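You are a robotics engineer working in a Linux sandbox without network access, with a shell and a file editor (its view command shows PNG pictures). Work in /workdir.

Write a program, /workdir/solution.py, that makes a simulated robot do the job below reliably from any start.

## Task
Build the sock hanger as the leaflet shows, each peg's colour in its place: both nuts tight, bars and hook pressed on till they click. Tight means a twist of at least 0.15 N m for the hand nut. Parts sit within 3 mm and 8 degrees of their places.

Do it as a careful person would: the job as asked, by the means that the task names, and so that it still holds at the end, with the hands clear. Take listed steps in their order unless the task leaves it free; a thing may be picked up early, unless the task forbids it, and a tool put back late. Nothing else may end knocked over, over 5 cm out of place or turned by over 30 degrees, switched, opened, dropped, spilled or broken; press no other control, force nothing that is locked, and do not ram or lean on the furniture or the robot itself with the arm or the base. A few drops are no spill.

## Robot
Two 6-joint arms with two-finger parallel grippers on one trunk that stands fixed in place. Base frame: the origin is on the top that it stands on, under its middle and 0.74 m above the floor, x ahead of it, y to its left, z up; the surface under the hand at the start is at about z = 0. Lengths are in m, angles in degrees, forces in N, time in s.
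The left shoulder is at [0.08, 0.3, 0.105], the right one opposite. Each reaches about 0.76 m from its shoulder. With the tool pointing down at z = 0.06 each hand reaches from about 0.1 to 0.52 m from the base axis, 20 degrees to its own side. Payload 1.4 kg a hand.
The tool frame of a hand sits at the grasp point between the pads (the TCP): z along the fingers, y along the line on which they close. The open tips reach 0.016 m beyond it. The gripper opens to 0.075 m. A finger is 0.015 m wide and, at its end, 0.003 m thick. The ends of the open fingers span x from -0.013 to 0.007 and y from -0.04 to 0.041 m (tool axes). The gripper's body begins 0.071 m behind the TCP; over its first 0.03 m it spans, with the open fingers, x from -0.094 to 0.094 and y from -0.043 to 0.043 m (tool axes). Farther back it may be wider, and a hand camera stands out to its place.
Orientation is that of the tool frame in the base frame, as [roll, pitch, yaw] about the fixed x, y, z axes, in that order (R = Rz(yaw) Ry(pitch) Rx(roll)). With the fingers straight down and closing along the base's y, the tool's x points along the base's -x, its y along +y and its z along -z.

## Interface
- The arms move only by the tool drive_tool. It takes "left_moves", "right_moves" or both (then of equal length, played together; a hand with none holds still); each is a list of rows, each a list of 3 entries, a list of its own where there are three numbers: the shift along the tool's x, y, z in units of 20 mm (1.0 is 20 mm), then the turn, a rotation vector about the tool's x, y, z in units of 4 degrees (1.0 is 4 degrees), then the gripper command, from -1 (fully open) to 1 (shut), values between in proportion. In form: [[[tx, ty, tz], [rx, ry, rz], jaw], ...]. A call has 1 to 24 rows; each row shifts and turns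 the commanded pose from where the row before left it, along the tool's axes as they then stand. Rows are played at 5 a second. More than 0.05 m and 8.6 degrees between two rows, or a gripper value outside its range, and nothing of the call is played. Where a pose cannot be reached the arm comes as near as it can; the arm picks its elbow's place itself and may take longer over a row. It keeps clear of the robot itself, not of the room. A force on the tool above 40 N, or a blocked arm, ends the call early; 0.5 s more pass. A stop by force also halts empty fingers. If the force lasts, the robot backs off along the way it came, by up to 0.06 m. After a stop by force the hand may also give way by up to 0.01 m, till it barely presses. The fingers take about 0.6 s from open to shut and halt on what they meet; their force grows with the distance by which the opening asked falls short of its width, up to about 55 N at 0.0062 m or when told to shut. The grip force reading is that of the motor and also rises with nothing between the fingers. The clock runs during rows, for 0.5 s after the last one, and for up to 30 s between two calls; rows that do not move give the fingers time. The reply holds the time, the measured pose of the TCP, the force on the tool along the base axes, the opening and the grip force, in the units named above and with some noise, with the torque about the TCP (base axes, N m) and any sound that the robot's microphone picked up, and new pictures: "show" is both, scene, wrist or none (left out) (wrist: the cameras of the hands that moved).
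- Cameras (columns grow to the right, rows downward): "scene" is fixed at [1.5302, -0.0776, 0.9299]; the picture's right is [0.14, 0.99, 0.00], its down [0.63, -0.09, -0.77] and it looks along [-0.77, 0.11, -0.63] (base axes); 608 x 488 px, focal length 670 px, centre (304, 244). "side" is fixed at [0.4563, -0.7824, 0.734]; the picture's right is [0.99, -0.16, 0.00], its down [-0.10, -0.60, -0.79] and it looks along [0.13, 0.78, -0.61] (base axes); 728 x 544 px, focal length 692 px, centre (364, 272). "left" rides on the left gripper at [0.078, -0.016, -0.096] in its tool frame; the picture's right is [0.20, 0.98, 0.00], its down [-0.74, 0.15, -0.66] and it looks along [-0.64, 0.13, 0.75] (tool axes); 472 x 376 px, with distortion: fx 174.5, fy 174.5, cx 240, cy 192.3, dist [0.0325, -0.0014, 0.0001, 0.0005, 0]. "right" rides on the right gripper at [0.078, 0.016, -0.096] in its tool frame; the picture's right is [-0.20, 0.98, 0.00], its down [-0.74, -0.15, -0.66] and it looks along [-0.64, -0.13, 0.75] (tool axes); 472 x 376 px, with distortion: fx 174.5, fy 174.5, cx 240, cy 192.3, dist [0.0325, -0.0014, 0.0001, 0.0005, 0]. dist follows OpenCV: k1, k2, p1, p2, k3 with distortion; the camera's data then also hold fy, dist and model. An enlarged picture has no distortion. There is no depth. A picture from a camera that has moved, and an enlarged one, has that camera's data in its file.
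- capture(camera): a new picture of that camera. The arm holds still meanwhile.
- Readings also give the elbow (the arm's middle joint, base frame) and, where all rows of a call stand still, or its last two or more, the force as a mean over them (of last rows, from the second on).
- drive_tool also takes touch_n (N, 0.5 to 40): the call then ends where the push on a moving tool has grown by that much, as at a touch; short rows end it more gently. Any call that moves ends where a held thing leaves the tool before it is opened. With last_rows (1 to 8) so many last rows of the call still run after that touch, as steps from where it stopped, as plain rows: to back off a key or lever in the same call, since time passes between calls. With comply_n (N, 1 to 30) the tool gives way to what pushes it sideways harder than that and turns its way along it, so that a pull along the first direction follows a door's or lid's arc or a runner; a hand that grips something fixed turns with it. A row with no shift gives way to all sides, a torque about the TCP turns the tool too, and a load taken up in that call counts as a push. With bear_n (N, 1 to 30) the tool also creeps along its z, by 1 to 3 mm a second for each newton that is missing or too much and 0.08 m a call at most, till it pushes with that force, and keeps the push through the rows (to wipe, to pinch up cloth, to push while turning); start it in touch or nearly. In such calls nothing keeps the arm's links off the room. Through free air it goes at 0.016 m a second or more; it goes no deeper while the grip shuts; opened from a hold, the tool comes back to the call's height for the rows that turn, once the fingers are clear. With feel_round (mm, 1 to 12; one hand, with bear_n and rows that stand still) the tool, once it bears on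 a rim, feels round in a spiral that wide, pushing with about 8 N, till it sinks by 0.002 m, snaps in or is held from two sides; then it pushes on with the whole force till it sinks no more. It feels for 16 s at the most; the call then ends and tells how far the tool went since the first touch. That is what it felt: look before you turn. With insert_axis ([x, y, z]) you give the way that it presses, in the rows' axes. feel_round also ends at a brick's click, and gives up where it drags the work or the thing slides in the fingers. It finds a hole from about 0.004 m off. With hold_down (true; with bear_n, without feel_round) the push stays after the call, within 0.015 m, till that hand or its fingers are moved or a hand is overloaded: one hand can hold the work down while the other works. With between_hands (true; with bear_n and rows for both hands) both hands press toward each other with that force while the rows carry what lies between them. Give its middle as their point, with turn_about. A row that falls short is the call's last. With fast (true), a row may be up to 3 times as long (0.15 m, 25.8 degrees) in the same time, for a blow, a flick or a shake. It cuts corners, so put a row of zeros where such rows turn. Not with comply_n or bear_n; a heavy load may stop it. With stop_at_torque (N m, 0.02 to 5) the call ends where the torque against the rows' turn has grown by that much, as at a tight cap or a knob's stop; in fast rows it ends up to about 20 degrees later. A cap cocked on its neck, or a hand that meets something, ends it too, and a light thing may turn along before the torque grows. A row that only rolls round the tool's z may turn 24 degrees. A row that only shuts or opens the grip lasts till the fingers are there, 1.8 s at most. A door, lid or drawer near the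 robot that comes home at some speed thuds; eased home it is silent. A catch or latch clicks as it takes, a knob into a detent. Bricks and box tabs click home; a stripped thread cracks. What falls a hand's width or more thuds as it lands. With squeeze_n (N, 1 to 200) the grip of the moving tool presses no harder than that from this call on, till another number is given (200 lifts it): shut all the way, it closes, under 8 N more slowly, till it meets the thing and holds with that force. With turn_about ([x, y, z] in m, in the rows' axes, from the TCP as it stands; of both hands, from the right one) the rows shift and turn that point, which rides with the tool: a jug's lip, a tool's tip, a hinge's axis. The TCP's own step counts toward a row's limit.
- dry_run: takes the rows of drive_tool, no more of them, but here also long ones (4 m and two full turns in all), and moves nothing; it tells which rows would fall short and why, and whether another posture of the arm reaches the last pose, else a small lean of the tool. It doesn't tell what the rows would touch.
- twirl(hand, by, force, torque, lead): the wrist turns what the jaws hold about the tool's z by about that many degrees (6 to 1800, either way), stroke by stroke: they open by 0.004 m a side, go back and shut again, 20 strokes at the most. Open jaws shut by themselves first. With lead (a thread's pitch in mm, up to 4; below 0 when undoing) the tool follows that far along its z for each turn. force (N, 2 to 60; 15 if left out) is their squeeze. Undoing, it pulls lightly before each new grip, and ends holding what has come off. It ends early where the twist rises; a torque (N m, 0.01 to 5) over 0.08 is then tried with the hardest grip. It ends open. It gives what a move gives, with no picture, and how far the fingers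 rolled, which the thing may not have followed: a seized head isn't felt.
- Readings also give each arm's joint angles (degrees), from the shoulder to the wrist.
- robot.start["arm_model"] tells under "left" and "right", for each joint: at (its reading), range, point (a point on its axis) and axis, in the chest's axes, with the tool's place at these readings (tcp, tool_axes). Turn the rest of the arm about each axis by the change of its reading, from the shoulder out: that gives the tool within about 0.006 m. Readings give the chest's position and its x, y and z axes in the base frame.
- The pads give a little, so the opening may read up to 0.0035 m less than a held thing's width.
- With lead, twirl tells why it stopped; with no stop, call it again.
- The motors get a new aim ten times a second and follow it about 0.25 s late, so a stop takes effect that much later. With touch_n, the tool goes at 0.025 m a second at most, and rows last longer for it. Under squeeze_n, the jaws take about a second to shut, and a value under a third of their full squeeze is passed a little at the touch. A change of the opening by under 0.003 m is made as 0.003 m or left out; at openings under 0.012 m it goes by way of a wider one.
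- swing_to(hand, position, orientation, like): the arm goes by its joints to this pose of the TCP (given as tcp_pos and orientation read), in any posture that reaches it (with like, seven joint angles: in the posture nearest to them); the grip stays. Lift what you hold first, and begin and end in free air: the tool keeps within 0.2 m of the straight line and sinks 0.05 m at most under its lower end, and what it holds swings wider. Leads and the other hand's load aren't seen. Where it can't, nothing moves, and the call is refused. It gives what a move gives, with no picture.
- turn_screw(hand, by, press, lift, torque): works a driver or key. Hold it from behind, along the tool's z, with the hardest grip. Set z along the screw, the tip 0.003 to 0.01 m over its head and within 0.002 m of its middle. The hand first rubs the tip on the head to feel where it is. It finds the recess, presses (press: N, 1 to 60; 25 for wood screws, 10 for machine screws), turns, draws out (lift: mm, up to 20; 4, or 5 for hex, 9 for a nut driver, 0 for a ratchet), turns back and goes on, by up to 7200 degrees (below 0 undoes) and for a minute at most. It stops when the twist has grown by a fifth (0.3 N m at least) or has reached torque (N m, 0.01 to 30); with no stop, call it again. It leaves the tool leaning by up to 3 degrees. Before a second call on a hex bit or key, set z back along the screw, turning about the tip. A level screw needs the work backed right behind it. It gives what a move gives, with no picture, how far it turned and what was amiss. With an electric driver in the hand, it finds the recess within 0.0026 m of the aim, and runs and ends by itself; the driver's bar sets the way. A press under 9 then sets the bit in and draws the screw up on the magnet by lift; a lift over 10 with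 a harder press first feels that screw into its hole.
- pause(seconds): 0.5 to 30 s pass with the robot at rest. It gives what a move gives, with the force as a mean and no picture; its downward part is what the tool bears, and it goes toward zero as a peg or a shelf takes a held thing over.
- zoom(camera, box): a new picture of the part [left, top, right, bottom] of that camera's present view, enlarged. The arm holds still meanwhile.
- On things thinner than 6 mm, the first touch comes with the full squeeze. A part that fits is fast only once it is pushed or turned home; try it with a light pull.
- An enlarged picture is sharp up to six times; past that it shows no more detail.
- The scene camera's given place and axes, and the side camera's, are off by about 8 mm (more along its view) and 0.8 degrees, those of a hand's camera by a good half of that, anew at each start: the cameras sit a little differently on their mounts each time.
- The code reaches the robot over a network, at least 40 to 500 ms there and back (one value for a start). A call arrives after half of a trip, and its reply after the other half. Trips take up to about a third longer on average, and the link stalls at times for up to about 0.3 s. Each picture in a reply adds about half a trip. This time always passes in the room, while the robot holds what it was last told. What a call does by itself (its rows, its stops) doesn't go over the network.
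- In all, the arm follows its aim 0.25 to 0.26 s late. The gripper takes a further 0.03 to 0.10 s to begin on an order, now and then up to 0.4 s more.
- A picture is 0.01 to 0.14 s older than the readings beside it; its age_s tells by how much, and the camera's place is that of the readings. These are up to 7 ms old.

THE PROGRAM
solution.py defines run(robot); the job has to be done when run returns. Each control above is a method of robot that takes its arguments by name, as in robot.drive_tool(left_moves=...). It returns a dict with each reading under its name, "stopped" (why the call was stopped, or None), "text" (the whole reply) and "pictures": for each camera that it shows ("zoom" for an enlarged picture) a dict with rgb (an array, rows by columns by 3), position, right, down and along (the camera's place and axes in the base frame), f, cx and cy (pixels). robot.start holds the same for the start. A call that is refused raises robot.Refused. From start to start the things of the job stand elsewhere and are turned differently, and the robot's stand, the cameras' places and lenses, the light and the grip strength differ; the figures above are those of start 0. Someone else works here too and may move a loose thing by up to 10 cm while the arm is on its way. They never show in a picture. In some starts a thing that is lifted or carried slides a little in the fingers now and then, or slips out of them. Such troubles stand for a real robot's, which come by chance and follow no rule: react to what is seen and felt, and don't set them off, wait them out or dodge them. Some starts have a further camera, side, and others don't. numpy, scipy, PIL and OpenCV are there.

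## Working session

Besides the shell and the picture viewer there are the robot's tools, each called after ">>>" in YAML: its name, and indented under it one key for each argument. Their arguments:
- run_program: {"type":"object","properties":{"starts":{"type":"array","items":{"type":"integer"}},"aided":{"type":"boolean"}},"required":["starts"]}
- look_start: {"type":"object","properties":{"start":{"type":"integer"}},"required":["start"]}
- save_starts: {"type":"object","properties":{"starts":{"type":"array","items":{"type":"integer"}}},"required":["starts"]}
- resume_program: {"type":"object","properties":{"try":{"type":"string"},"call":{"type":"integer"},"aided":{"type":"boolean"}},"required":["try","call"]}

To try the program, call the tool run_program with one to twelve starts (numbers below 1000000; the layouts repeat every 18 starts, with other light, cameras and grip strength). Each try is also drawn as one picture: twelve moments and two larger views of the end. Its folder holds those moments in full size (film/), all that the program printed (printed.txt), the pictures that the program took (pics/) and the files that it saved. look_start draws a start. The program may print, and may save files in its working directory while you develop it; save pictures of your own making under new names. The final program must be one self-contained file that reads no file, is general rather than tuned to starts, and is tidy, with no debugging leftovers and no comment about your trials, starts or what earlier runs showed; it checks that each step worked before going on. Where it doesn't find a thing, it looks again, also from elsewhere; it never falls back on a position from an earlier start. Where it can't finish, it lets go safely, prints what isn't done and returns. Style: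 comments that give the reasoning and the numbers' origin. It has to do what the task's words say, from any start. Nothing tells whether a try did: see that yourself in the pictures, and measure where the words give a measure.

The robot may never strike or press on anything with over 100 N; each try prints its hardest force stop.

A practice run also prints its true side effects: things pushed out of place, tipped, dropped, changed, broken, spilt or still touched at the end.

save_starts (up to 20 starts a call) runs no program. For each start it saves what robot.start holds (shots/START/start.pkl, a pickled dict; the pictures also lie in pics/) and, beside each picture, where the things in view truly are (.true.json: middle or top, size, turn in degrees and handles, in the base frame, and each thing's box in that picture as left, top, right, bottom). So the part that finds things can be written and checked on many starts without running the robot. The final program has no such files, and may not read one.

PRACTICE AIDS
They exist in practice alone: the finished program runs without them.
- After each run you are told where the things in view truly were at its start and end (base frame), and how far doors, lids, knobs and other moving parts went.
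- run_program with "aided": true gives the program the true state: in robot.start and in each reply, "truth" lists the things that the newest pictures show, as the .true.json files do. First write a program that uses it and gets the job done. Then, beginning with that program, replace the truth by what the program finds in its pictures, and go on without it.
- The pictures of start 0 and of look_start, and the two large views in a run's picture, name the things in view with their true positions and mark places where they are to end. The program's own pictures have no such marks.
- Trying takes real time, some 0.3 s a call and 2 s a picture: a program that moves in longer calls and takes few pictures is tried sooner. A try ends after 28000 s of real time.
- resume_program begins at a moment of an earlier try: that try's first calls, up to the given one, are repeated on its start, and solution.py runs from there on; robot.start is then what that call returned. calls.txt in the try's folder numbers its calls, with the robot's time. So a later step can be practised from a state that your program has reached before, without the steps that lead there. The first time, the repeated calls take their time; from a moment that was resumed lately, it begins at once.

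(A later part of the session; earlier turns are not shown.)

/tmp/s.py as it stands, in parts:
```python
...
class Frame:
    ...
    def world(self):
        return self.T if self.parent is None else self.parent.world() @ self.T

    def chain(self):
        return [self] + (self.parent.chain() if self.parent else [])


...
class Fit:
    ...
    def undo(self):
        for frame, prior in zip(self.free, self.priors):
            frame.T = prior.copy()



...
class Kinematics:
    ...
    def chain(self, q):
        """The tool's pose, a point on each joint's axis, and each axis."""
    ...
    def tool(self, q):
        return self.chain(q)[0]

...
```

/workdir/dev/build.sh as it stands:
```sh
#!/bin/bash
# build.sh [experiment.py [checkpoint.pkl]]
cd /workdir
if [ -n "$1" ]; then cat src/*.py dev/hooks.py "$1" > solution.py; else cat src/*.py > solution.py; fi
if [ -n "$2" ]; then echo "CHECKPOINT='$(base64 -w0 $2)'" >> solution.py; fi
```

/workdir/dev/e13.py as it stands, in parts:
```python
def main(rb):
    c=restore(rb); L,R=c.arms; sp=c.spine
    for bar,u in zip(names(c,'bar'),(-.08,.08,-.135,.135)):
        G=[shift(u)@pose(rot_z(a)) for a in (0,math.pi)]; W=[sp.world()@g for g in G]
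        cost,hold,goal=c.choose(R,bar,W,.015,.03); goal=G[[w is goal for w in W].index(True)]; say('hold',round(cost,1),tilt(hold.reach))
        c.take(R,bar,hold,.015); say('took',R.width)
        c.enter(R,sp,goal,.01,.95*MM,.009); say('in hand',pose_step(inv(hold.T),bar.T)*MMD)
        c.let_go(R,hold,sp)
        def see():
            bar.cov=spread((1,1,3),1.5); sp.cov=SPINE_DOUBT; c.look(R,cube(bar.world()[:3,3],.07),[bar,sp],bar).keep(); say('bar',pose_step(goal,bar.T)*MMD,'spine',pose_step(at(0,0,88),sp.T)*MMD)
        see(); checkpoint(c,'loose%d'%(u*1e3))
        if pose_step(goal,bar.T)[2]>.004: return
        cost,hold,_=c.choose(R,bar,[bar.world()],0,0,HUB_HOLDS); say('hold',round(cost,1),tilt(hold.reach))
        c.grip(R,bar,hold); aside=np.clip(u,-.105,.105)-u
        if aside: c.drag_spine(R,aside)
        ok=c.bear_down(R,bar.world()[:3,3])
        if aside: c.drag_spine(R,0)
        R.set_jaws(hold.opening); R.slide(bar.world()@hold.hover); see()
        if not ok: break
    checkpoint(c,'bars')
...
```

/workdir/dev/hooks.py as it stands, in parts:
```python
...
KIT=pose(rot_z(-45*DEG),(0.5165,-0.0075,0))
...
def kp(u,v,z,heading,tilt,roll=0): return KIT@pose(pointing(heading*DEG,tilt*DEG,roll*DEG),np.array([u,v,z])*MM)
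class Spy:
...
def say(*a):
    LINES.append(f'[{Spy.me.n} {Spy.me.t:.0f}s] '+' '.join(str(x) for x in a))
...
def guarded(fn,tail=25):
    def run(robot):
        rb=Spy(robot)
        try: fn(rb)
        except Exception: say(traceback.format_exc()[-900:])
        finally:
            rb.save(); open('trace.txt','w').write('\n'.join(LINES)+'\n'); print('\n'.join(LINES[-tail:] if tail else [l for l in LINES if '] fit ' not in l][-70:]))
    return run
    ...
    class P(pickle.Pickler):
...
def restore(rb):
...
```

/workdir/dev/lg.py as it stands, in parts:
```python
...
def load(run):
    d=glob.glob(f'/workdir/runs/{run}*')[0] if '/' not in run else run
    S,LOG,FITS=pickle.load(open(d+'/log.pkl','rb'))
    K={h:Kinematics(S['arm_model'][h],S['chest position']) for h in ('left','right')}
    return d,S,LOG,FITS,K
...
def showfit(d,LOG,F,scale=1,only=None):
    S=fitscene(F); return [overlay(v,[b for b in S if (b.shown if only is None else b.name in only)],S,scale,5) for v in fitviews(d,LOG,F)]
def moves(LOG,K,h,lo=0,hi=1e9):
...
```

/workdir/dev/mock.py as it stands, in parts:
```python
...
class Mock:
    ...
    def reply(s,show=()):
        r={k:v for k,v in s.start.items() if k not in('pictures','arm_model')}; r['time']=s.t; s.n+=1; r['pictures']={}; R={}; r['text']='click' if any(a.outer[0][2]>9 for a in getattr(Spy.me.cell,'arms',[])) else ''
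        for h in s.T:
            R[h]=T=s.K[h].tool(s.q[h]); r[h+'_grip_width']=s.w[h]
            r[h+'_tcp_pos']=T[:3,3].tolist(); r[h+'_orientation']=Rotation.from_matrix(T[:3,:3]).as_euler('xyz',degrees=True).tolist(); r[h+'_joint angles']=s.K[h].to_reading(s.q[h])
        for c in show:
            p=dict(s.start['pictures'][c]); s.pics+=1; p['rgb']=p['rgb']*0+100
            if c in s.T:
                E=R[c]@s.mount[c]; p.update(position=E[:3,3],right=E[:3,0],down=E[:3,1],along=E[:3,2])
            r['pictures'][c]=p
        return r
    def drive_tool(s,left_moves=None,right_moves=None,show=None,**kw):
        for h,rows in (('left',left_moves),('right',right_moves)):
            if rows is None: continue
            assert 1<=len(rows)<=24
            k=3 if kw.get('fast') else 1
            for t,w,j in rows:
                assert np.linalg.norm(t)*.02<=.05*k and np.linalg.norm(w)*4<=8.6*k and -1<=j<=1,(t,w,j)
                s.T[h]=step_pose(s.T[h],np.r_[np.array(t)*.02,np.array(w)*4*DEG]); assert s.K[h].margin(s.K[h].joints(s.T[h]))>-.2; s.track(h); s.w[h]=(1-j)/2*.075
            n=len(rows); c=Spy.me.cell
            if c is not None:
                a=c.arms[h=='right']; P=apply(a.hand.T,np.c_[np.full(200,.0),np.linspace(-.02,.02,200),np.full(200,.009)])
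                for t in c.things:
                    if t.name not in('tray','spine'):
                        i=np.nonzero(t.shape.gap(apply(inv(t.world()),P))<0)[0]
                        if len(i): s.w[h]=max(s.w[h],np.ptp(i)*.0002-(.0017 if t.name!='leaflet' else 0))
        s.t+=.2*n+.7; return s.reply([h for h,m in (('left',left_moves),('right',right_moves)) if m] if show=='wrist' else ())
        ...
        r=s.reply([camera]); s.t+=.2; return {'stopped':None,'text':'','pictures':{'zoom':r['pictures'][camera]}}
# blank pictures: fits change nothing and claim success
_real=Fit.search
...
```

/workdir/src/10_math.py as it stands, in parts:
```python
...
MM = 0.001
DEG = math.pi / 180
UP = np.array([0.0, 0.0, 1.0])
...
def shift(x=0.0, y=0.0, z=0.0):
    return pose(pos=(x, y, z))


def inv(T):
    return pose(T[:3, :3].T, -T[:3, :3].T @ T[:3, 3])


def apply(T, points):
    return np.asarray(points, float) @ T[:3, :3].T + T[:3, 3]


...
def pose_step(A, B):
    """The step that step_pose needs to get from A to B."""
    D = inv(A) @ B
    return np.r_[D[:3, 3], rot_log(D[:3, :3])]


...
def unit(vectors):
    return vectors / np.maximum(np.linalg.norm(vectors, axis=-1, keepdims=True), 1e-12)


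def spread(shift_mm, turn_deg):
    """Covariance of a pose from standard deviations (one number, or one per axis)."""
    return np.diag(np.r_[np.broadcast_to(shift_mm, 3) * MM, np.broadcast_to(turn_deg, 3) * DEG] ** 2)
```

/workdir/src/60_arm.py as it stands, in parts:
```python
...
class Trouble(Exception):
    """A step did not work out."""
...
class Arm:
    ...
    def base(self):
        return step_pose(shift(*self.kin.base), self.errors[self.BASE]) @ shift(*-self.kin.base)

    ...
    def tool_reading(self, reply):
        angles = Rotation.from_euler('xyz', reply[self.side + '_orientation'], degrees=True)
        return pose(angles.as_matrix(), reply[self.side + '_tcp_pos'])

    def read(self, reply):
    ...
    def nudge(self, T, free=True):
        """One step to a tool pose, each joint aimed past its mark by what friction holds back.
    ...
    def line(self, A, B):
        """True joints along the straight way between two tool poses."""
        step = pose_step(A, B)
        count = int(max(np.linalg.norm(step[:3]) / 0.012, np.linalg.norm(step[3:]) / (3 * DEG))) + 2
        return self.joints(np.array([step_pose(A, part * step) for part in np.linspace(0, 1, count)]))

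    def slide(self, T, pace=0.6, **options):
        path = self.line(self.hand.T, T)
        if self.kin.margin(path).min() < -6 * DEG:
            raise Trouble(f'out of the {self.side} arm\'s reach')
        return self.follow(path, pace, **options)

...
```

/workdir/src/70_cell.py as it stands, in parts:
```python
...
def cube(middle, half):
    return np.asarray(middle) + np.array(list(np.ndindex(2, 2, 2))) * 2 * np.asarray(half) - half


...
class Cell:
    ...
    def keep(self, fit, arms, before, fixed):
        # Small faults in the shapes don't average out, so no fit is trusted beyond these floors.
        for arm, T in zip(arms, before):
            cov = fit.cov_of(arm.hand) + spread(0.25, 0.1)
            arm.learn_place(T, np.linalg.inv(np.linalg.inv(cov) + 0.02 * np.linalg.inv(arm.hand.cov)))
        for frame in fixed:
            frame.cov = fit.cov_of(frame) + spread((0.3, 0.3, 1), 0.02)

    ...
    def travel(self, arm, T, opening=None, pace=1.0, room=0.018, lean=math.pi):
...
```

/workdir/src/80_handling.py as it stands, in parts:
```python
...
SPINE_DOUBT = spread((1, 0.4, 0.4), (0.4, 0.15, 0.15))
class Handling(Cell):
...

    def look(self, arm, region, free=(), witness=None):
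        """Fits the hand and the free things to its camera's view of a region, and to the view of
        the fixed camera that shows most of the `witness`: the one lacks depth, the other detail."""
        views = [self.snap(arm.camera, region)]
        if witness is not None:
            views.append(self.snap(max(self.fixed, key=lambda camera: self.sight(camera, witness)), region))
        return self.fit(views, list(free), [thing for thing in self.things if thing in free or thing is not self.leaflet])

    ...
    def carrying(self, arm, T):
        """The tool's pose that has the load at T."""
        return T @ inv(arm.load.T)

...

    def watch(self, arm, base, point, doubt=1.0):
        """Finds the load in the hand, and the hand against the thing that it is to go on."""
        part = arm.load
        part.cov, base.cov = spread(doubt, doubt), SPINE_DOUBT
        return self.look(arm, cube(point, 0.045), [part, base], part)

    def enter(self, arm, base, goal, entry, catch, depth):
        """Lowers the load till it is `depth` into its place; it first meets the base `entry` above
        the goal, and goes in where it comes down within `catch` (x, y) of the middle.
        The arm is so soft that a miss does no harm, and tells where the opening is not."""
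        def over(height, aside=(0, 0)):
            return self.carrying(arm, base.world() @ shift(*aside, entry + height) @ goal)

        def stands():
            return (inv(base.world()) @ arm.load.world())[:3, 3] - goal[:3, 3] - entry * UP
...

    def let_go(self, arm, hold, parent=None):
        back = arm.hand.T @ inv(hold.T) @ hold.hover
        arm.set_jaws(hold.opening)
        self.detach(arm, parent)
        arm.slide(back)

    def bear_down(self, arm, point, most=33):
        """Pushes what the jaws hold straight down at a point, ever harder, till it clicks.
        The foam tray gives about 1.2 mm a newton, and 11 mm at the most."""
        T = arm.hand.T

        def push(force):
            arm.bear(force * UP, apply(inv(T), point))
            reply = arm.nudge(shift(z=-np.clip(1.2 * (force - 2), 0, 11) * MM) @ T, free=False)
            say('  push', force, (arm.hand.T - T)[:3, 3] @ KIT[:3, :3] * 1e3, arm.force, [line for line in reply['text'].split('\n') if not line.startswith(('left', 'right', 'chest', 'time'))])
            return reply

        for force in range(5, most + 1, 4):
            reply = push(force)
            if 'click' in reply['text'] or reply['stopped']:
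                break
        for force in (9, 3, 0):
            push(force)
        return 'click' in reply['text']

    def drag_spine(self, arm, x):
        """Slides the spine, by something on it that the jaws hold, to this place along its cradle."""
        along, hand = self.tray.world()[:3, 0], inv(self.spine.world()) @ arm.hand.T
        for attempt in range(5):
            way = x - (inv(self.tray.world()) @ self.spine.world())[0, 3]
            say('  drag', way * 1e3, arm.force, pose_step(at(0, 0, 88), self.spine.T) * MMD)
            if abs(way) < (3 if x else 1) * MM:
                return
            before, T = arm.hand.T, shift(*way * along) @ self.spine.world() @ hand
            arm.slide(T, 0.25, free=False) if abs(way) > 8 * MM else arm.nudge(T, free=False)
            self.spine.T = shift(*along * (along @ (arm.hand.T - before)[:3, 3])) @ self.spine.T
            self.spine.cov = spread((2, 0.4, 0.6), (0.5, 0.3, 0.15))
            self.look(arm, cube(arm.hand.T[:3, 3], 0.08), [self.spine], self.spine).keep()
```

```bash
cd /workdir; cat > /tmp/a.py <<'E'
exec(open('/workdir/dev/lg.py').read())
d,S,LOG,FITS,K=load('019')
ims=showfit(d,LOG,FITS[4],1.5)
print([i.shape for i in ims])
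h=max(i.shape[0] for i in ims)
cv2.imwrite('view/a.png',np.concatenate([np.pad(i,((0,h-i.shape[0]),(0,0),(0,0))) for i in ims],1))
moves(LOG,K,'right',63,95)
E
python3 /tmp/a.py
```

```text
[(564, 708, 3), (816, 1092, 3)]
64 swing q[ 37.75  14.84 103.18   9.33  -8.28  -1.98] kit[-75.8 -35.5 118.3] aim-prev[-1.48  1.44  2.77 -4.37 -1.99  1.81] aim-q[-0.17  0.56  0.43 -0.93 -0.28  0.66] [1.9, 1.4, 1.5]
67 swing q[ 39.27  15.11 105.17   5.42  -5.72  -3.46] kit[-79.97 -31.04 112.6 ] aim-prev[ 1.79  1.21  2.91 -4.26  2.86 -1.89] aim-q[ 0.27  0.95  0.91 -0.35  0.29 -0.41] [-0.4, -0.2, 3.0]
68 swing q[ 39.26  14.81 103.61   9.21  -5.9   -3.69] kit[-80.68 -36.13 115.3 ] aim-prev[ 0.27 -1.57 -2.42  3.88  0.29 -0.46] aim-q[ 0.28 -1.27 -0.85  0.09  0.47 -0.23] [0.9, 0.6, -3.4]
69 swing q[ 39.34  14.92 104.93   6.55  -5.68  -3.3 ] kit[-80.82 -33.45 112.6 ] aim-prev[ 0.31  1.22  2.47 -4.18  0.56  0.66] aim-q[ 0.23  1.11  1.15 -1.52  0.35  0.27] [-3.3, -3.9, 7.2]
70 swing q[ 38.89  14.46 103.43   9.42  -5.69  -3.64] kit[-76.93 -36.35 118.8 ] aim-prev[-0.64 -1.67 -2.11  2.65  0.03 -0.63] aim-q[-0.19 -1.22 -0.6  -0.22  0.04 -0.29] [3.9, 3.3, -0.4]
73 swing q[ 38.09  14.91 105.21   6.13  -7.78  -2.26] kit[-76.86 -34.01 112.3 ] aim-prev[-1.08  1.57  2.27 -3.69 -2.78  1.72] aim-q[-0.29  1.13  0.48 -0.4  -0.69  0.33] [-0.4, -0.7, 2.5]
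74 swing q[ 37.88  14.54 103.05   9.91  -8.36  -2.58] kit[-76.79 -36.77 120.  ] aim-prev[-0.3  -1.62 -2.82  3.7  -0.7  -0.57] aim-q[-0.09 -1.25 -0.66 -0.08 -0.12 -0.25] [1.9, 1.6, -1.6]
75 swing q[ 38.24  14.93 105.03   6.41  -8.15  -2.47] kit[-79.13 -34.01 112.6 ] aim-prev[ 0.78  1.49  2.67 -4.2   0.65  0.6 ] aim-q[ 0.41  1.1   0.69 -0.7   0.44  0.5 ] [1.8, 1.2, 2.3]
76 swing q[ 38.25  14.56 103.19   9.83  -8.12  -2.48] kit[-79.41 -36.84 119.  ] aim-prev[ 0.4  -1.67 -2.61  3.36  0.43  0.09] aim-q[ 0.39 -1.3  -0.76 -0.06  0.4   0.09] [2.2, 0.9, -2.5]
79 swing q[ 39.28  14.95 105.03   6.17  -6.41  -3.72] kit[-82.02 -32.67 112.8 ] aim-prev[ 1.2   1.53  2.2  -3.73  2.29 -1.56] aim-q[ 0.17  1.14  0.35 -0.07  0.58 -0.31] [-0.5, -0.7, 2.1]
80 swing q[ 38.8   14.7  102.82  10.14  -6.35  -3.96] kit[-77.85 -35.99 119.2 ] aim-prev[-0.69 -1.63 -2.95  3.95  0.58 -0.35] aim-q[-0.22 -1.38 -0.74 -0.02  0.52 -0.11] [-1.2, 0.0, -3.4]
81 swing q[ 39.03  15.06 104.78   6.56  -5.8   -3.6 ] kit[-78.14 -33.02 112.4 ] aim-prev[ 0.03  1.39  2.59 -4.07  0.59  0.76] aim-q[-0.2   1.03  0.63 -0.5   0.03  0.4 ] [0.7, 0.5, 2.0]
82 swing q[ 39.15  14.53 103.34   9.47  -6.2   -3.72] kit[-80.61 -35.92 118.8 ] aim-prev[ 0.41 -1.78 -2.68  3.51 -0.71 -0.46] aim-q[ 0.29 -1.24 -1.24  0.6  -0.31 -0.33] [-0.7, -0.2, -3.5]
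85 swing q[ 39.35  15.17 104.28   7.15  -5.8   -3.19] kit[-81.25 -32.46 113.4 ] aim-prev[ 0.4   1.62  1.83 -3.16  0.62  0.8 ] aim-q[ 0.2   0.98  0.89 -0.84  0.22  0.26] [-0.5, -0.7, 1.2]
86 swing q[ 38.87  14.56 102.68  10.3   -6.25  -3.49] kit[-78.49 -35.92 120.9 ] aim-prev[-0.68 -1.81 -2.45  3.2  -0.56 -0.6 ] aim-q[-0.19 -1.19 -0.86  0.06 -0.11 -0.3 ] [0.9, 1.7, -1.4]
87 swing q[ 39.09  15.17 104.36   6.86  -5.59  -3.45] kit[-78.06 -32.1  113.6 ] aim-prev[ 0.05  1.64  2.5  -4.    0.69 -0.31] aim-q[-0.16  1.02  0.82 -0.56  0.03 -0.35] [0.2, 0.7, 2.0]
88 swing q[ 39.28  14.61 102.72  10.31  -6.09  -3.61] kit[-81.53 -35.85 120.2 ] aim-prev[ 0.45 -1.75 -2.54  3.48 -0.73 -0.37] aim-q[ 0.25 -1.18 -0.89  0.03 -0.22 -0.21] [1.4, 2.1, -1.1]
91 swing q[ 38.29  15.47 104.     7.48  -7.53  -2.36] kit[-77.64 -32.81 112.3 ] aim-prev[-1.33  1.85  1.93 -3.46 -2.04  1.74] aim-q[-0.34  0.99  0.65 -0.62 -0.6   0.49] [-2.4, -0.8, 3.0]
92 swing q[ 38.12  15.13 102.07  10.97  -7.86  -2.41] kit[-77.43 -35.71 119.  ] aim-prev[-0.35 -1.76 -2.72  3.41 -0.61  0.1 ] aim-q[-0.19 -1.42 -0.78 -0.09 -0.28  0.14] [-1.3, -0.1, -3.3]
93 swing q[ 38.22  15.48 103.95   7.83  -7.77  -2.41] kit[-77.85 -33.73 111.6 ] aim-prev[ 0.06  1.31  2.6  -4.12 -0.29  0.1 ] aim-q[-0.04  0.96  0.71 -0.98 -0.38  0.1 ] [-1.8, -1.7, 2.3]
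```

View /workdir/view/a.png

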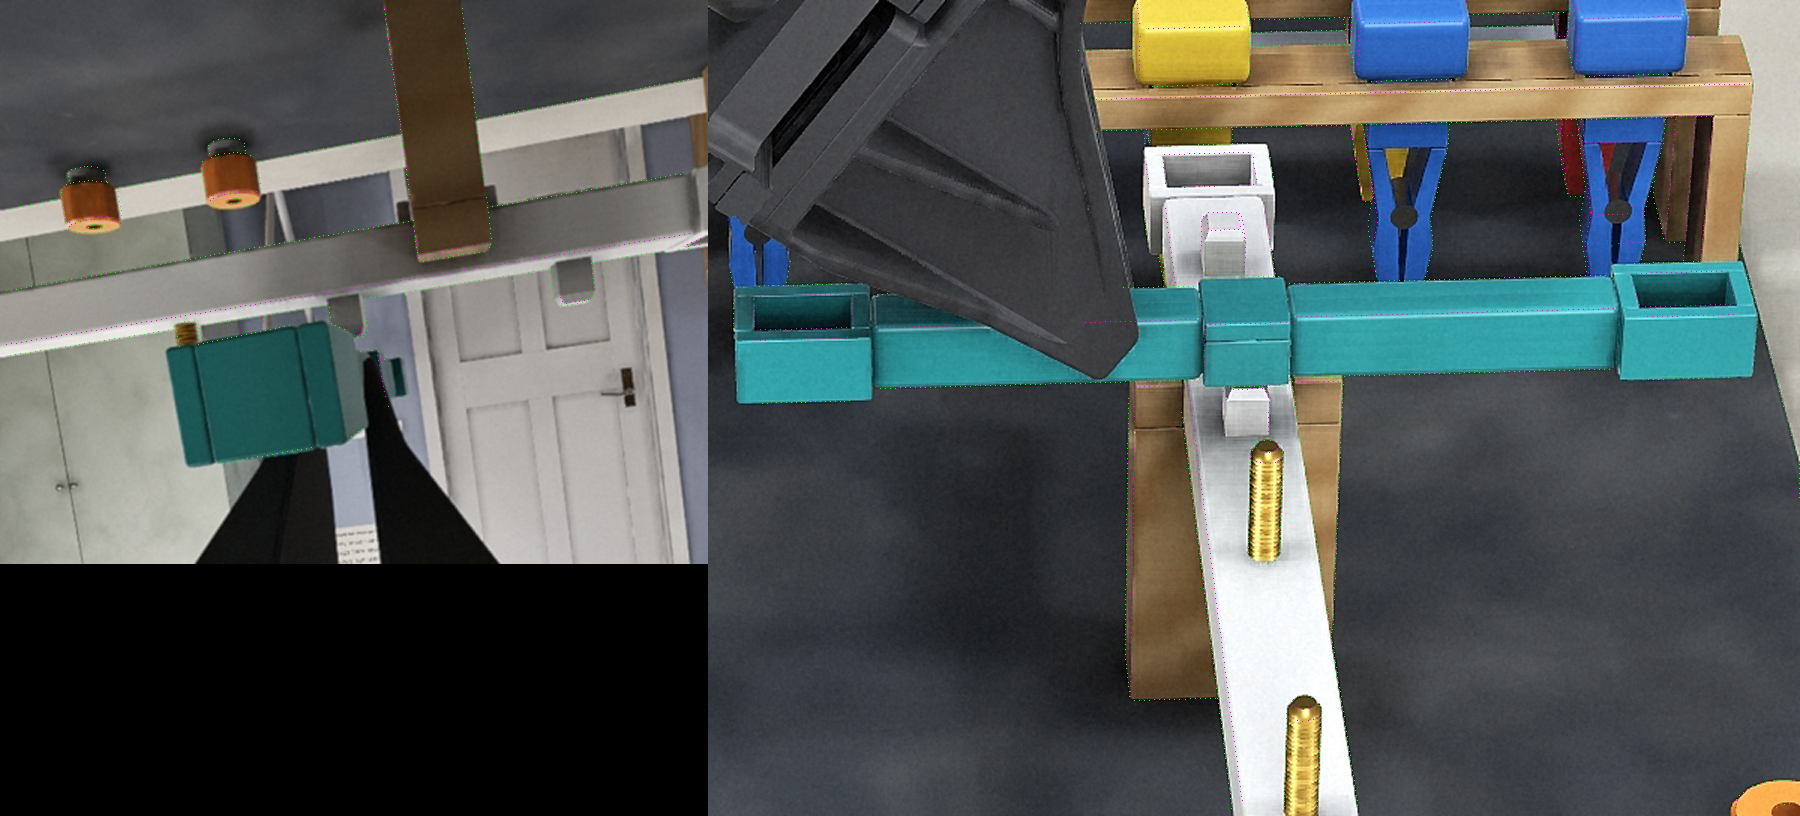

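```bash
cd /workdir; cat > dev/e14.py <<'E'
def main(rb):
    c=restore(rb); L,R=c.arms
    T0=kp(-80,-40,190,90,50); d=KIT[:3,:3]@unit(np.array([.5,.3,-.8]))
    def rows(s,n): 
        T=R.kin.tool(R.aim); return [[(T[:3,:3].T@d*s*MM/.02).tolist(),[0,0,0],float(R.jaw)]]*n
    for name,s,n,k,opt in (('A',.04,24,5,{}),('B',.1,12,8,{}),('C',.2,6,8,{}),('D',.4,3,8,{}),('E',1.2,1,8,{}),('F',0,1,6,None)):
        c.travel(R,T0,.02); R.slide(shift(*d*.03)@T0,.3); P=[R.tool_reading(LOG[-1][3])[:3,3]]; Q=[R.q]
        for i in range(k):
            o=opt if opt is not None else dict(bear_n=2,insert_axis=(R.kin.tool(R.aim)[:3,:3].T@d).tolist())
            r=rb.drive_tool(right_moves=rows(s,n),**o); R.read(r); P.append(R.tool_reading(r)[:3,3]); Q.append(R.q)
            if opt is None and i==0: say(r['text'][-300:])
        say(name,'want',d@KIT[:3,:3]*s*n); R.aim=None
        for a,b in zip(np.diff(P,axis=0)@KIT[:3,:3]*1e3,np.diff(Q,axis=0)/DEG): say('  ',a,b)
run=guarded(main,0)
E
dev/build.sh dev/e14.py runs/016_start2/cp_r0.pkl; python3 dev/mock.py 2 | tail -3
```

```text
[110 115s]    [0. 0. 0.] [0. 0. 0. 0. 0. 0.]
[110 115s]    [0. 0. 0.] [0. 0. 0. 0. 0. 0.]
mock ok: calls 60 pictures 0 time 115 cpu 0.3
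```

>>> resume_program:
  try: "016_start2"
  call: 50

```text
start 2: the program ran to its end; ended at 185 s after 60 calls; force stops 0; side effects: none; picture: runs/020_start2/film.png
truly, at the start (base frame, m): hanging peg middle [0.387, 0.187, 0.055], turned 135.0 degrees; hanging peg middle [0.29, 0.089, 0.055], turned 135.0 degrees; hanging peg middle [0.324, 0.185, 0.055], turned 135.0 degrees; hanging peg middle [0.42, 0.219, 0.055], turned 135.0 degrees; hanging peg middle [0.322, 0.122, 0.055], turned 135.0 degrees; hanging peg middle [0.356, 0.218, 0.055], turned 135.0 degrees; hanging peg middle [0.259, 0.12, 0.055], turned 135.0 degrees; hanging peg middle [0.355, 0.154, 0.055], turned 135.0 degrees; hanging peg middle [0.389, 0.25, 0.055], turned 135.0 degrees; hanging peg middle [0.291, 0.153, 0.055], turned 135.0 degrees; hanger post middle [0.318, 0.269, 0.038], turned -135.0 degrees; cross bar middle [0.761, -0.252, 0.027], turned 135.0 degrees; cross bar middle [0.732, -0.223, 0.027], turned 135.0 degrees; cross bar middle [0.703, -0.194, 0.027], turned 135.0 degrees; cross bar middle [0.674, -0.165, 0.027], turned 135.0 degrees; hand nut middle [0.608, 0.042, 0.019], turned 135.0 degrees
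truly, at the end (base frame, m): hanging peg middle [0.387, 0.187, 0.055], turned 135.0 degrees; hanging peg middle [0.29, 0.089, 0.055], turned 135.0 degrees; hanging peg middle [0.324, 0.185, 0.055], turned 135.0 degrees; hanging peg middle [0.42, 0.219, 0.055], turned 135.0 degrees; hanging peg middle [0.322, 0.122, 0.055], turned 135.0 degrees; hanging peg middle [0.356, 0.218, 0.055], turned 135.0 degrees; hanging peg middle [0.259, 0.12, 0.055], turned 135.0 degrees; hanging peg middle [0.355, 0.154, 0.055], turned 135.0 degrees; hanging peg middle [0.389, 0.25, 0.055], turned 135.0 degrees; hanging peg middle [0.291, 0.153, 0.055], turned 135.0 degrees; hanger post middle [0.318, 0.269, 0.038], turned -135.0 degrees; cross bar middle [0.761, -0.252, 0.027], turned 135.0 degrees; cross bar middle [0.732, -0.223, 0.027], turned 135.0 degrees; cross bar middle [0.703, -0.194, 0.027], turned 135.0 degrees; cross bar middle [0.674, -0.165, 0.027], turned 135.0 degrees; hand nut middle [0.608, 0.042, 0.019], turned 135.0 degrees
.14 -0.07]
[79 152s]    [ 0.35 -0.07 -0.2 ] [-0.05 -0.    0.05 -0.04 -0.04 -0.03]
[79 152s]    [ 0.42  0.14 -0.6 ] [-0.09  0.13 -0.1   0.08 -0.16 -0.07]
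[79 152s]    [ 0.14  0.   -0.9 ] [-0.02  0.08  0.04 -0.02 -0.   -0.02]
[79 152s]    [ 0.35  0.49 -0.7 ] [-0.04  0.06  0.15 -0.3  -0.04 -0.02]
[79 152s]    [ 0.35 -0.78 -2.8 ] [-0.03 -0.    0.52 -0.32  0.07  0.02]
[79 152s]    [ 0.28  0.28 -0.5 ] [-0.03  0.08  0.01 -0.09 -0.03 -0.02]
[79 152s]    [ 1.34 -0.07 -0.3 ] [-0.19  0.04  0.02 -0.04 -0.14 -0.12]
[90 165s] D want [ 0.61  0.36 -0.97]
[90 165s]    [ 0.64  0.21 -0.9 ] [-0.13  0.09  0.09 -0.16 -0.2  -0.08]
[90 165s]    [ 0.21  0.49 -1.3 ] [ 0.    0.11  0.15 -0.27  0.08  0.07]
[90 165s]    [ 0.21  0.35 -1.2 ] [-0.02  0.09  0.15 -0.24 -0.02 -0.01]
[90 165s]    [ 0.92  0.21 -1.1 ] [-0.12  0.16 -0.02 -0.03 -0.08 -0.09]
[90 165s]    [ 0.07  0.35 -1.  ] [-0.    0.09  0.11 -0.2  -0.   -0.  ]
[90 165s]    [ 0.21  0.49 -0.8 ] [-0.02  0.05  0.17 -0.33 -0.03 -0.01]
[90 165s]    [0.07 0.35 0.1 ] [ 0.04  0.07 -0.11  0.03  0.13  0.03]
[90 165s]    [ 0.14  0.14 -2.1 ] [-0.05  0.14  0.23 -0.26 -0.13 -0.05]
[101 176s] E want [ 0.61  0.36 -0.97]
[101 176s]    [ 0.99  0.28 -2.2 ] [-0.1   0.24  0.06 -0.11  0.02 -0.02]
[101 176s]    [ 1.13 -0.28 -0.7 ] [-0.21 -0.01  0.16 -0.13 -0.26 -0.14]
[101 176s]    [ 0.07 -0.07  0.  ] [-0.01 -0.01  0.02 -0.   -0.01 -0.01]
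[101 176s]    [ 1.34  1.48 -1.4 ] [-0.16  0.39 -0.18 -0.19 -0.12 -0.1 ]
[101 176s]    [ 0.07 -0.07  0.  ] [-0.01 -0.01  0.02 -0.   -0.01 -0.01]
[101 176s]    [ 1.34  0.49 -2.3 ] [-0.15  0.24  0.15 -0.28 -0.03 -0.04]
[101 176s]    [ 0.28  0.71 -1.1 ] [-0.02  0.25 -0.13 -0.01 -0.01 -0.02]
[101 176s]    [ 0.42  0.28 -0.8 ] [-0.05  0.09  0.07 -0.15 -0.04 -0.03]
[105 181s] width: 0.02
right_grasp_force: 0.1
right_joint angles: [36.5, 16.1, 0.0, 88.4, 25.3, 82.0, -4.7]
right_elbow: [0.135, -0.2441, 0.3592]
right joints allow a turn about the tool's z of: [120.0, -110.0]
chest position: [-0.0, -0.0, 0.1051]
chest axes: [[1.0, 0.0, 0.0], [0.0, 1.0, 0.0], [0.0, 0.0, 1.0]]
[110 185s] F want [ 0.  0. -0.]
[110 185s]    [ 0.14  0.28 -1.3 ] [ 0.01  0.06  0.22 -0.29  0.08  0.07]
[110 185s]    [ 1.2   0.49 -2.  ] [-0.19  0.32 -0.08 -0.01 -0.23 -0.14]
[110 185s]    [ 0.14  0.14 -1.1 ] [ 0.01  0.03  0.21 -0.25  0.08  0.07]
[110 185s]    [ 0.99  0.14 -2.1 ] [-0.13  0.15  0.22 -0.25 -0.09 -0.1 ]
[110 185s]    [ 1.41  0.28 -1.3 ] [-0.19  0.12  0.13 -0.24 -0.15 -0.12]
[110 185s]    [ 0.71  0.99 -1.4 ] [-0.08  0.26 -0.02 -0.23 -0.06 -0.05]
```

```bash
cd /workdir; grep -E "want|   \[" runs/020_start2/trace.txt | head -26 | cut -d']' -f2-; cat dev/an17.py | head -40
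```

```text
 A want [ 0.48  0.29 -0.78]
    [ 0.35 -0.07 -0.7 ] [-0.05  0.07  0.    0.03 -0.03 -0.04]
    [ 0.28 -0.28 -0.5 ] [-0.05 -0.05  0.18 -0.12 -0.03 -0.03]
    [ 0.21 -0.07 -0.5 ] [-0.03  0.07 -0.03  0.07 -0.01 -0.03]
    [-0.    0.14 -0.4 ] [ 0.03  0.02  0.06 -0.1   0.1   0.08]
    [ 0.14  0.   -0.4 ] [-0.02  0.08 -0.07  0.1  -0.   -0.02]
 B want [ 0.61  0.36 -0.97]
    [ 0.92  0.07 -1.3 ] [-0.1   0.12  0.08 -0.1   0.01 -0.01]
    [ 0.78  0.07 -2.7 ] [-0.14  0.29  0.05 -0.02 -0.18 -0.12]
    [ 1.91  1.2  -2.8 ] [-0.25  0.5  -0.14 -0.14 -0.2  -0.12]
    [ 1.63 -0.07 -0.7 ] [-0.23  0.05  0.09 -0.12 -0.17 -0.15]
    [ 0.64  0.07 -1.6 ] [-0.08  0.2  -0.02  0.03 -0.04 -0.07]
    [ 0.78  0.78 -1.7 ] [-0.09  0.29 -0.06 -0.12 -0.06 -0.07]
    [ 0.49  1.06 -3.2 ] [-0.05  0.5  -0.12 -0.08 -0.03  0.  ]
    [ 1.48  1.06 -0.6 ] [-0.19  0.23 -0.11 -0.2  -0.15 -0.11]
 C want [ 0.61  0.36 -0.97]
    [ 2.05 -0.07 -1.9 ] [-0.27  0.2   0.04 -0.03 -0.14 -0.07]
    [ 0.35 -0.07 -0.2 ] [-0.05 -0.    0.05 -0.04 -0.04 -0.03]
    [ 0.42  0.14 -0.6 ] [-0.09  0.13 -0.1   0.08 -0.16 -0.07]
    [ 0.14  0.   -0.9 ] [-0.02  0.08  0.04 -0.02 -0.   -0.02]
    [ 0.35  0.49 -0.7 ] [-0.04  0.06  0.15 -0.3  -0.04 -0.02]
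    [ 0.35 -0.78 -2.8 ] [-0.03 -0.    0.52 -0.32  0.07  0.02]
    [ 0.28  0.28 -0.5 ] [-0.03  0.08  0.01 -0.09 -0.03 -0.02]
    [ 1.34 -0.07 -0.3 ] [-0.19  0.04  0.02 -0.04 -0.14 -0.12]
 D want [ 0.61  0.36 -0.97]
    [ 0.64  0.21 -0.9 ] [-0.13  0.09  0.09 -0.16 -0.2  -0.08]
exec(open('/workdir/dev/lg.py').read())
d,S,LOG,FITS,K=load('017')
byn={e[0]:e for e in LOG}
D={}
for h in ('right','left'):
    rows=[]
    for F in FITS:
        if F['note'].get('phase')!='rand' or F['free'][0][0]!=h: continue
        e=byn[F['n']-1]; q=K[h].joints(rd(e[3],h)); aim=K[h].from_reading(e[2]['like']); T=F['arms'][h][1]
        rows.append((q,aim,T,F['free'][0][2]))
    q,aim,T,sd=map(np.array,zip(*rows)); tq=K[h].joints(T); e=(tq-q)/DEG; e-=e.mean(0)
    D[h]=(q,aim,T)
    Tr=K[h].tool(q+(tq-q).mean(0)); dp=(T-Tr)[:,:3,3]@KIT[:3,:3]*1e3
    print(h,'q',q.mean(0)/DEG,'fit sd',sd.mean(0)*MMD,'\n joint err sd',e.std(0),'pos sd',dp.std(0))
    lag=(aim-q)/DEG; dq=np.diff(q,axis=0)/DEG
    print(' corr with lag',np.array([np.corrcoef(e[:,j],lag[:,j])[0,1] for j in range(6)]),'slope',np.array([np.polyfit(lag[:,j],e[:,j],1)[0] for j in range(6)]))
    print(' corr with q',np.array([np.corrcoef(e[:,j],q[:,j])[0,1] for j in range(6)]))
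    print(np.c_[e,dp,lag][:14])
print('-----')
for h,(q,aim,T) in D.items():
    tq=K[h].joints(T); e=(tq-q)/DEG; e-=e.mean(0); dq=np.diff(q,axis=0)/DEG
    for j in (0,4,5):
        print(h,j,'dq',dq[:,j]); print('       e ',e[1:,j])
    for j in range(6):
        best=[]
        for b in (0,.03,.06,.09,.12,.15,.18,.22,.3):
            p=0;P=[]
            for x in dq[:,j]: p=np.clip(p-x,-b,b); P.append(p)
            best.append(np.std(e[1:,j]-P))
        print(j,np.round(best,3))
```

```bash
cd /workdir; python3 - <<'E'
s=open('src/80_handling.py').read()
a=s.index("    def enter("); b=s.index("    def let_go(")
s=s[:a]+'''    def enter(self, arm, base, goal, entry, depth):
        """Lowers the load till it is `depth` into its place; it first meets the base `entry` above
        the goal. Each move scatters by about as much as the parts have play, so it may take some
        tries. The arm is so soft that a miss does no harm, and a look shows by how much it missed."""
        def over(height):
            return self.carrying(arm, base.world() @ shift(*aside, entry + height) @ goal)

        def stands():
            return (inv(base.world()) @ arm.load.world())[:3, 3] - goal[:3, 3] - entry * UP

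        mouth, aside = apply(base.world() @ goal, 0.5 * entry * UP), np.zeros(2)
        self.travel(arm, over(0.02))
        self.watch(arm, base, mouth, 2.5).keep()
        for attempt in range(20):
            arm.nudge(over(8 * MM))
            if attempt % 4 == 0:
                self.watch(arm, base, mouth).keep()
            say('  over', stands() * 1e3, 'aside', aside * 1e3)
            arm.nudge(over(-depth), free=False)
            read = stands()
            fit = self.watch(arm, base, mouth, pressed=True)
            seen, rot = stands(), pose_step(base.world() @ goal, arm.load.world())[3:]
            say('  peck', read * 1e3, 'seen', seen * 1e3, rot / DEG, 'base', pose_step(fit.priors[-1], base.T) * MMD, arm.force)
            fit.undo()
            if seen[2] < -1.8 * MM:
                return
            aside -= np.clip(seen[:2], -3 * MM, 3 * MM) * max(0.6 - 0.1 * attempt, 0.3)
        raise Trouble(f'the {arm.load.name} did not go in')

'''+s[b:]
a=s.index("    def watch("); b=s.index("    def enter(")
s=s[:a]+'''    def watch(self, arm, base, point, doubt=1.0, pressed=False):
        """Finds the load in the hand, and the hand against the thing that it is to go on."""
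        part = arm.load
        part.cov, base.cov = spread(doubt, doubt), spread((1, 0.5, 1.5), (1, 0.3, 0.15)) if pressed else SPINE_DOUBT
        return self.look(arm, cube(point, 0.045), [part, base], part, pressed)

'''+s[b:]
s=s.replace('''    def look(self, arm, region, free=(), witness=None):''','''    def look(self, arm, region, free=(), witness=None, pressed=False):''')
s=s.replace('''        return self.fit(views, list(free), [thing for thing in self.things if thing in free or thing is not self.leaflet])''','''        steady = [] if pressed else [thing for thing in self.things if thing is not self.leaflet]
        return self.fit(views, list(free), [thing for thing in self.things if thing in steady or set(thing.chain()) & set(free)])''')
open('src/80_handling.py','w').write(s)
E
sed -i 's/c.enter(R,sp,goal,.01,.95\*MM,.009)/c.enter(R,sp,goal,.01,.007)/' dev/e13.py; dev/build.sh dev/e13.py runs/016_start2/cp_r0.pkl; python3 dev/mock.py 2 | tail -12
```

```text
[76 22s] Traceback (most recent call last):
  File "solution.py", line 1439, in run
    try: fn(rb)
         ~~^^^^
  File "solution.py", line 1518, in main
    c.grip(R,bar,hold); aside=np.clip(u,-.105,.105)-u
    ~~~~~~^^^^^^^^^^^^
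  File "solution.py", line 1307, in grip
    raise Trouble(f'the jaws did not close on the {part.name}')
Trouble: the jaws did not close on the bar

mock ok: calls 26 pictures 12 time 22 cpu 1.1
```

>>> resume_program:
  try: "016_start2"
  call: 50

```text
start 2: the program ran to its end; ended at 112 s after 42 calls; force stops 0; side effects: none; picture: runs/021_start2/film.png
truly, at the start (base frame, m): hanging peg middle [0.387, 0.187, 0.055], turned 135.0 degrees; hanging peg middle [0.29, 0.089, 0.055], turned 135.0 degrees; hanging peg middle [0.324, 0.185, 0.055], turned 135.0 degrees; hanging peg middle [0.42, 0.219, 0.055], turned 135.0 degrees; hanging peg middle [0.322, 0.122, 0.055], turned 135.0 degrees; hanging peg middle [0.356, 0.218, 0.055], turned 135.0 degrees; hanging peg middle [0.259, 0.12, 0.055], turned 135.0 degrees; hanging peg middle [0.355, 0.154, 0.055], turned 135.0 degrees; hanging peg middle [0.389, 0.25, 0.055], turned 135.0 degrees; hanging peg middle [0.291, 0.153, 0.055], turned 135.0 degrees; hanger post middle [0.318, 0.269, 0.038], turned -135.0 degrees; cross bar middle [0.761, -0.252, 0.027], turned 135.0 degrees; cross bar middle [0.732, -0.223, 0.027], turned 135.0 degrees; cross bar middle [0.703, -0.194, 0.027], turned 135.0 degrees; cross bar middle [0.674, -0.165, 0.027], turned 135.0 degrees; hand nut middle [0.608, 0.042, 0.019], turned 135.0 degrees
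truly, at the end (base frame, m): hanging peg middle [0.388, 0.187, 0.055], turned 135.0 degrees; hanging peg middle [0.29, 0.089, 0.055], turned 135.0 degrees; hanging peg middle [0.324, 0.185, 0.055], turned 135.0 degrees; hanging peg middle [0.42, 0.219, 0.055], turned 135.0 degrees; hanging peg middle [0.322, 0.122, 0.055], turned 135.0 degrees; hanging peg middle [0.356, 0.218, 0.055], turned 135.0 degrees; hanging peg middle [0.259, 0.12, 0.055], turned 135.0 degrees; hanging peg middle [0.355, 0.154, 0.055], turned 135.0 degrees; hanging peg middle [0.389, 0.25, 0.055], turned 135.0 degrees; hanging peg middle [0.291, 0.153, 0.055], turned 135.0 degrees; hanger post middle [0.318, 0.269, 0.038], turned -135.0 degrees; cross bar middle [0.761, -0.252, 0.027], turned 135.0 degrees; cross bar middle [0.732, -0.223, 0.027], turned 135.0 degrees; cross bar middle [0.703, -0.194, 0.027], turned 135.0 degrees; cross bar middle [0.46, 0.049, 0.095], turned 135.0 degrees; hand nut middle [0.608, 0.042, 0.019], turned 135.0 degrees
[50 73s] hold 2.4 (53, 90, array([  0., -24.,   2.]))
[56 79s]   grip [-0.04 -0.02 -0.41]
[58 81s] took 0.011
[64 87s]   over [ 0.61 -0.74  3.73] aside [0. 0.]
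[67 88s]   peck [ 0.45 -0.2  -7.4 ] seen [ 0.47  0.04 -7.92] [-0.28  1.76 -0.06] base [-0.32  0.01 -0.32 -0.08  0.04  0.  ] [ 0.3 -0.1  0.8]
[67 88s] in hand [ 0.85  0.16  2.42  0.7  -0.11 -0.46]
[71 91s] bar [-0.39  0.11  1.2  -0.21  2.49  0.2 ] spine [-0.04 -0.01  0.07  0.34  0.01 -0.  ]
[71 91s] checkpoint loose-80
[71 91s] hold 2.0 (44, 90, array([-0., -0.,  5.]))
[77 97s]   grip [0.06 0.11 1.25]
[79 99s] EXTRA {'heard': 'snap'}
[79 99s]   push 5 [ 0.72  0.28 -2.18] [ 1.   0.1 11.1] ['heard: snap']
[80 100s]   push 9 [0.73 1.59 1.45] [-0.2 -0.6 15.8] []
[81 101s]   push 13 [0.11 1.66 2.05] [-3.2 -0.7 16.7] []
[82 102s]   push 17 [-0.37  1.46 -0.97] [-3.  -0.9 20.9] []
[83 103s]   push 21 [-0.07  2.31 -2.38] [-3.  -0.9 22.4] []
[84 104s]   push 25 [-0.12  3.35 -0.86] [-0.8  0.  29.7] []
[85 106s] STOPPED swing_to stopped (right hand): the arm was blocked; the commanded pose is now the measured one
[85 106s]   push 29 [-0.68 11.13 18.97] [-0.6 -1.   1.9] ['stops so far: 1', 'stopped (right hand): the arm was blocked; the commanded pose is now the measured one']
[86 106s]   push 9 [-0.32  2.32  2.08] [-2.5 -2.7 10. ] ['stops so far: 1']
[87 107s]   push 3 [-0.11  0.99  0.11] [-2.7 -0.9  3.2] ['stops so far: 1']
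[88 108s]   push 0 [-0.23  0.41 -0.59] [-1.2  0.3 -1.3] ['stops so far: 1']
[92 111s] bar [ 0.26  0.06 -0.01 -0.28  1.34  0.03] spine [ 0.09  0.29 -0.26  0.28  0.11  0.02]
[92 111s] checkpoint bars
```

```bash
cd /workdir
python3 - <<'E'
s=open('src/80_handling.py').read()
s=s.replace("def bear_down(self, arm, point, most=33)","def bear_down(self, arm, point, most=24)")
a=s.index("        for force in range(5, most"); b=s.index("    def drag_spine(")
s=s[:a]+'''        for force in range(2, most + 1, 2):
            reply = push(force)
            if 'snap' in reply.get('heard', '') or reply['stopped']:
                break
        for force in range(force - 8, -8, -8):
            push(max(force, 0))
        return 'snap' in reply.get('heard', '')

'''+s[b:]
s=s.replace(""", [line for line in reply['text'].split('\\n') if not line.startswith(('left', 'right', 'chest', 'time'))])""",")")
open('src/80_handling.py','w').write(s)
s=open('dev/mock.py').read()
s=s.replace("r['text']='click' if","r['text']=''; r['heard']='snap' if")
s=s.replace("np.full(200,.009)])","np.full(200,.007)])")
s=s.replace("if len(i): s.w[h]=max(s.w[h],np.ptp(i)*.0002-(.0017 if t.name!='leaflet' else 0))","if len(i): s.w[h]=max(s.w[h],getattr(c,'expect',0) -(.0017 if t.name!='leaflet' else 0))")
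s=s.replace("# blank pictures","_g=Handling.grip\ndef _grip(self,arm,part,hold,*a,**k):\n    self.expect=hold.width; return _g(self,arm,part,hold,*a,**k)\nHandling.grip=_grip\n# blank pictures")
s=s.replace("np.full(200,.0),np.linspace(-.02,.02,200)","np.full(200,.003),np.linspace(-.02,.02,200)").replace("P))<0)[0]","P))<.004)[0]")
open('dev/mock.py','w').write(s)
E
sed -i "s/\"\] fit \" not in l/XX/" dev/hooks.py; sed -i "s/\[-70:\]/[-45:]/" dev/hooks.py
dev/build.sh dev/e13.py runs/016_start2/cp_r0.pkl; python3 dev/mock.py 2 | tail -12
```

```text
[202 132s] EXTRA {'heard': ''}
[202 132s]   push 2 [ -2.77  -7.45 -17.24] [0.4 0.2 0.6]
[203 133s] EXTRA {'heard': ''}
[203 133s]   push 0 [0.02 0.04 0.08] [0.4 0.2 0.6]
[203 133s]   drag 29.99655743620894 [0.4 0.2 0.6] [-30.   0.   0.   0.   0.   0.]
[204 135s] EXTRA {'heard': ''}
[206 135s]   drag -0.015947179856201643 [0.4 0.2 0.6] [0.02 0.   0.   0.   0.   0.  ]
[207 137s] EXTRA {'heard': ''}
[208 138s] EXTRA {'heard': ''}
[210 138s] bar [ 0.01 -0.03  2.98 -0.    0.   -0.  ] spine [0.02 0.   0.   0.   0.   0.  ]
[210 138s] checkpoint bars
mock ok: calls 160 pictures 64 time 138 cpu 5.5
```

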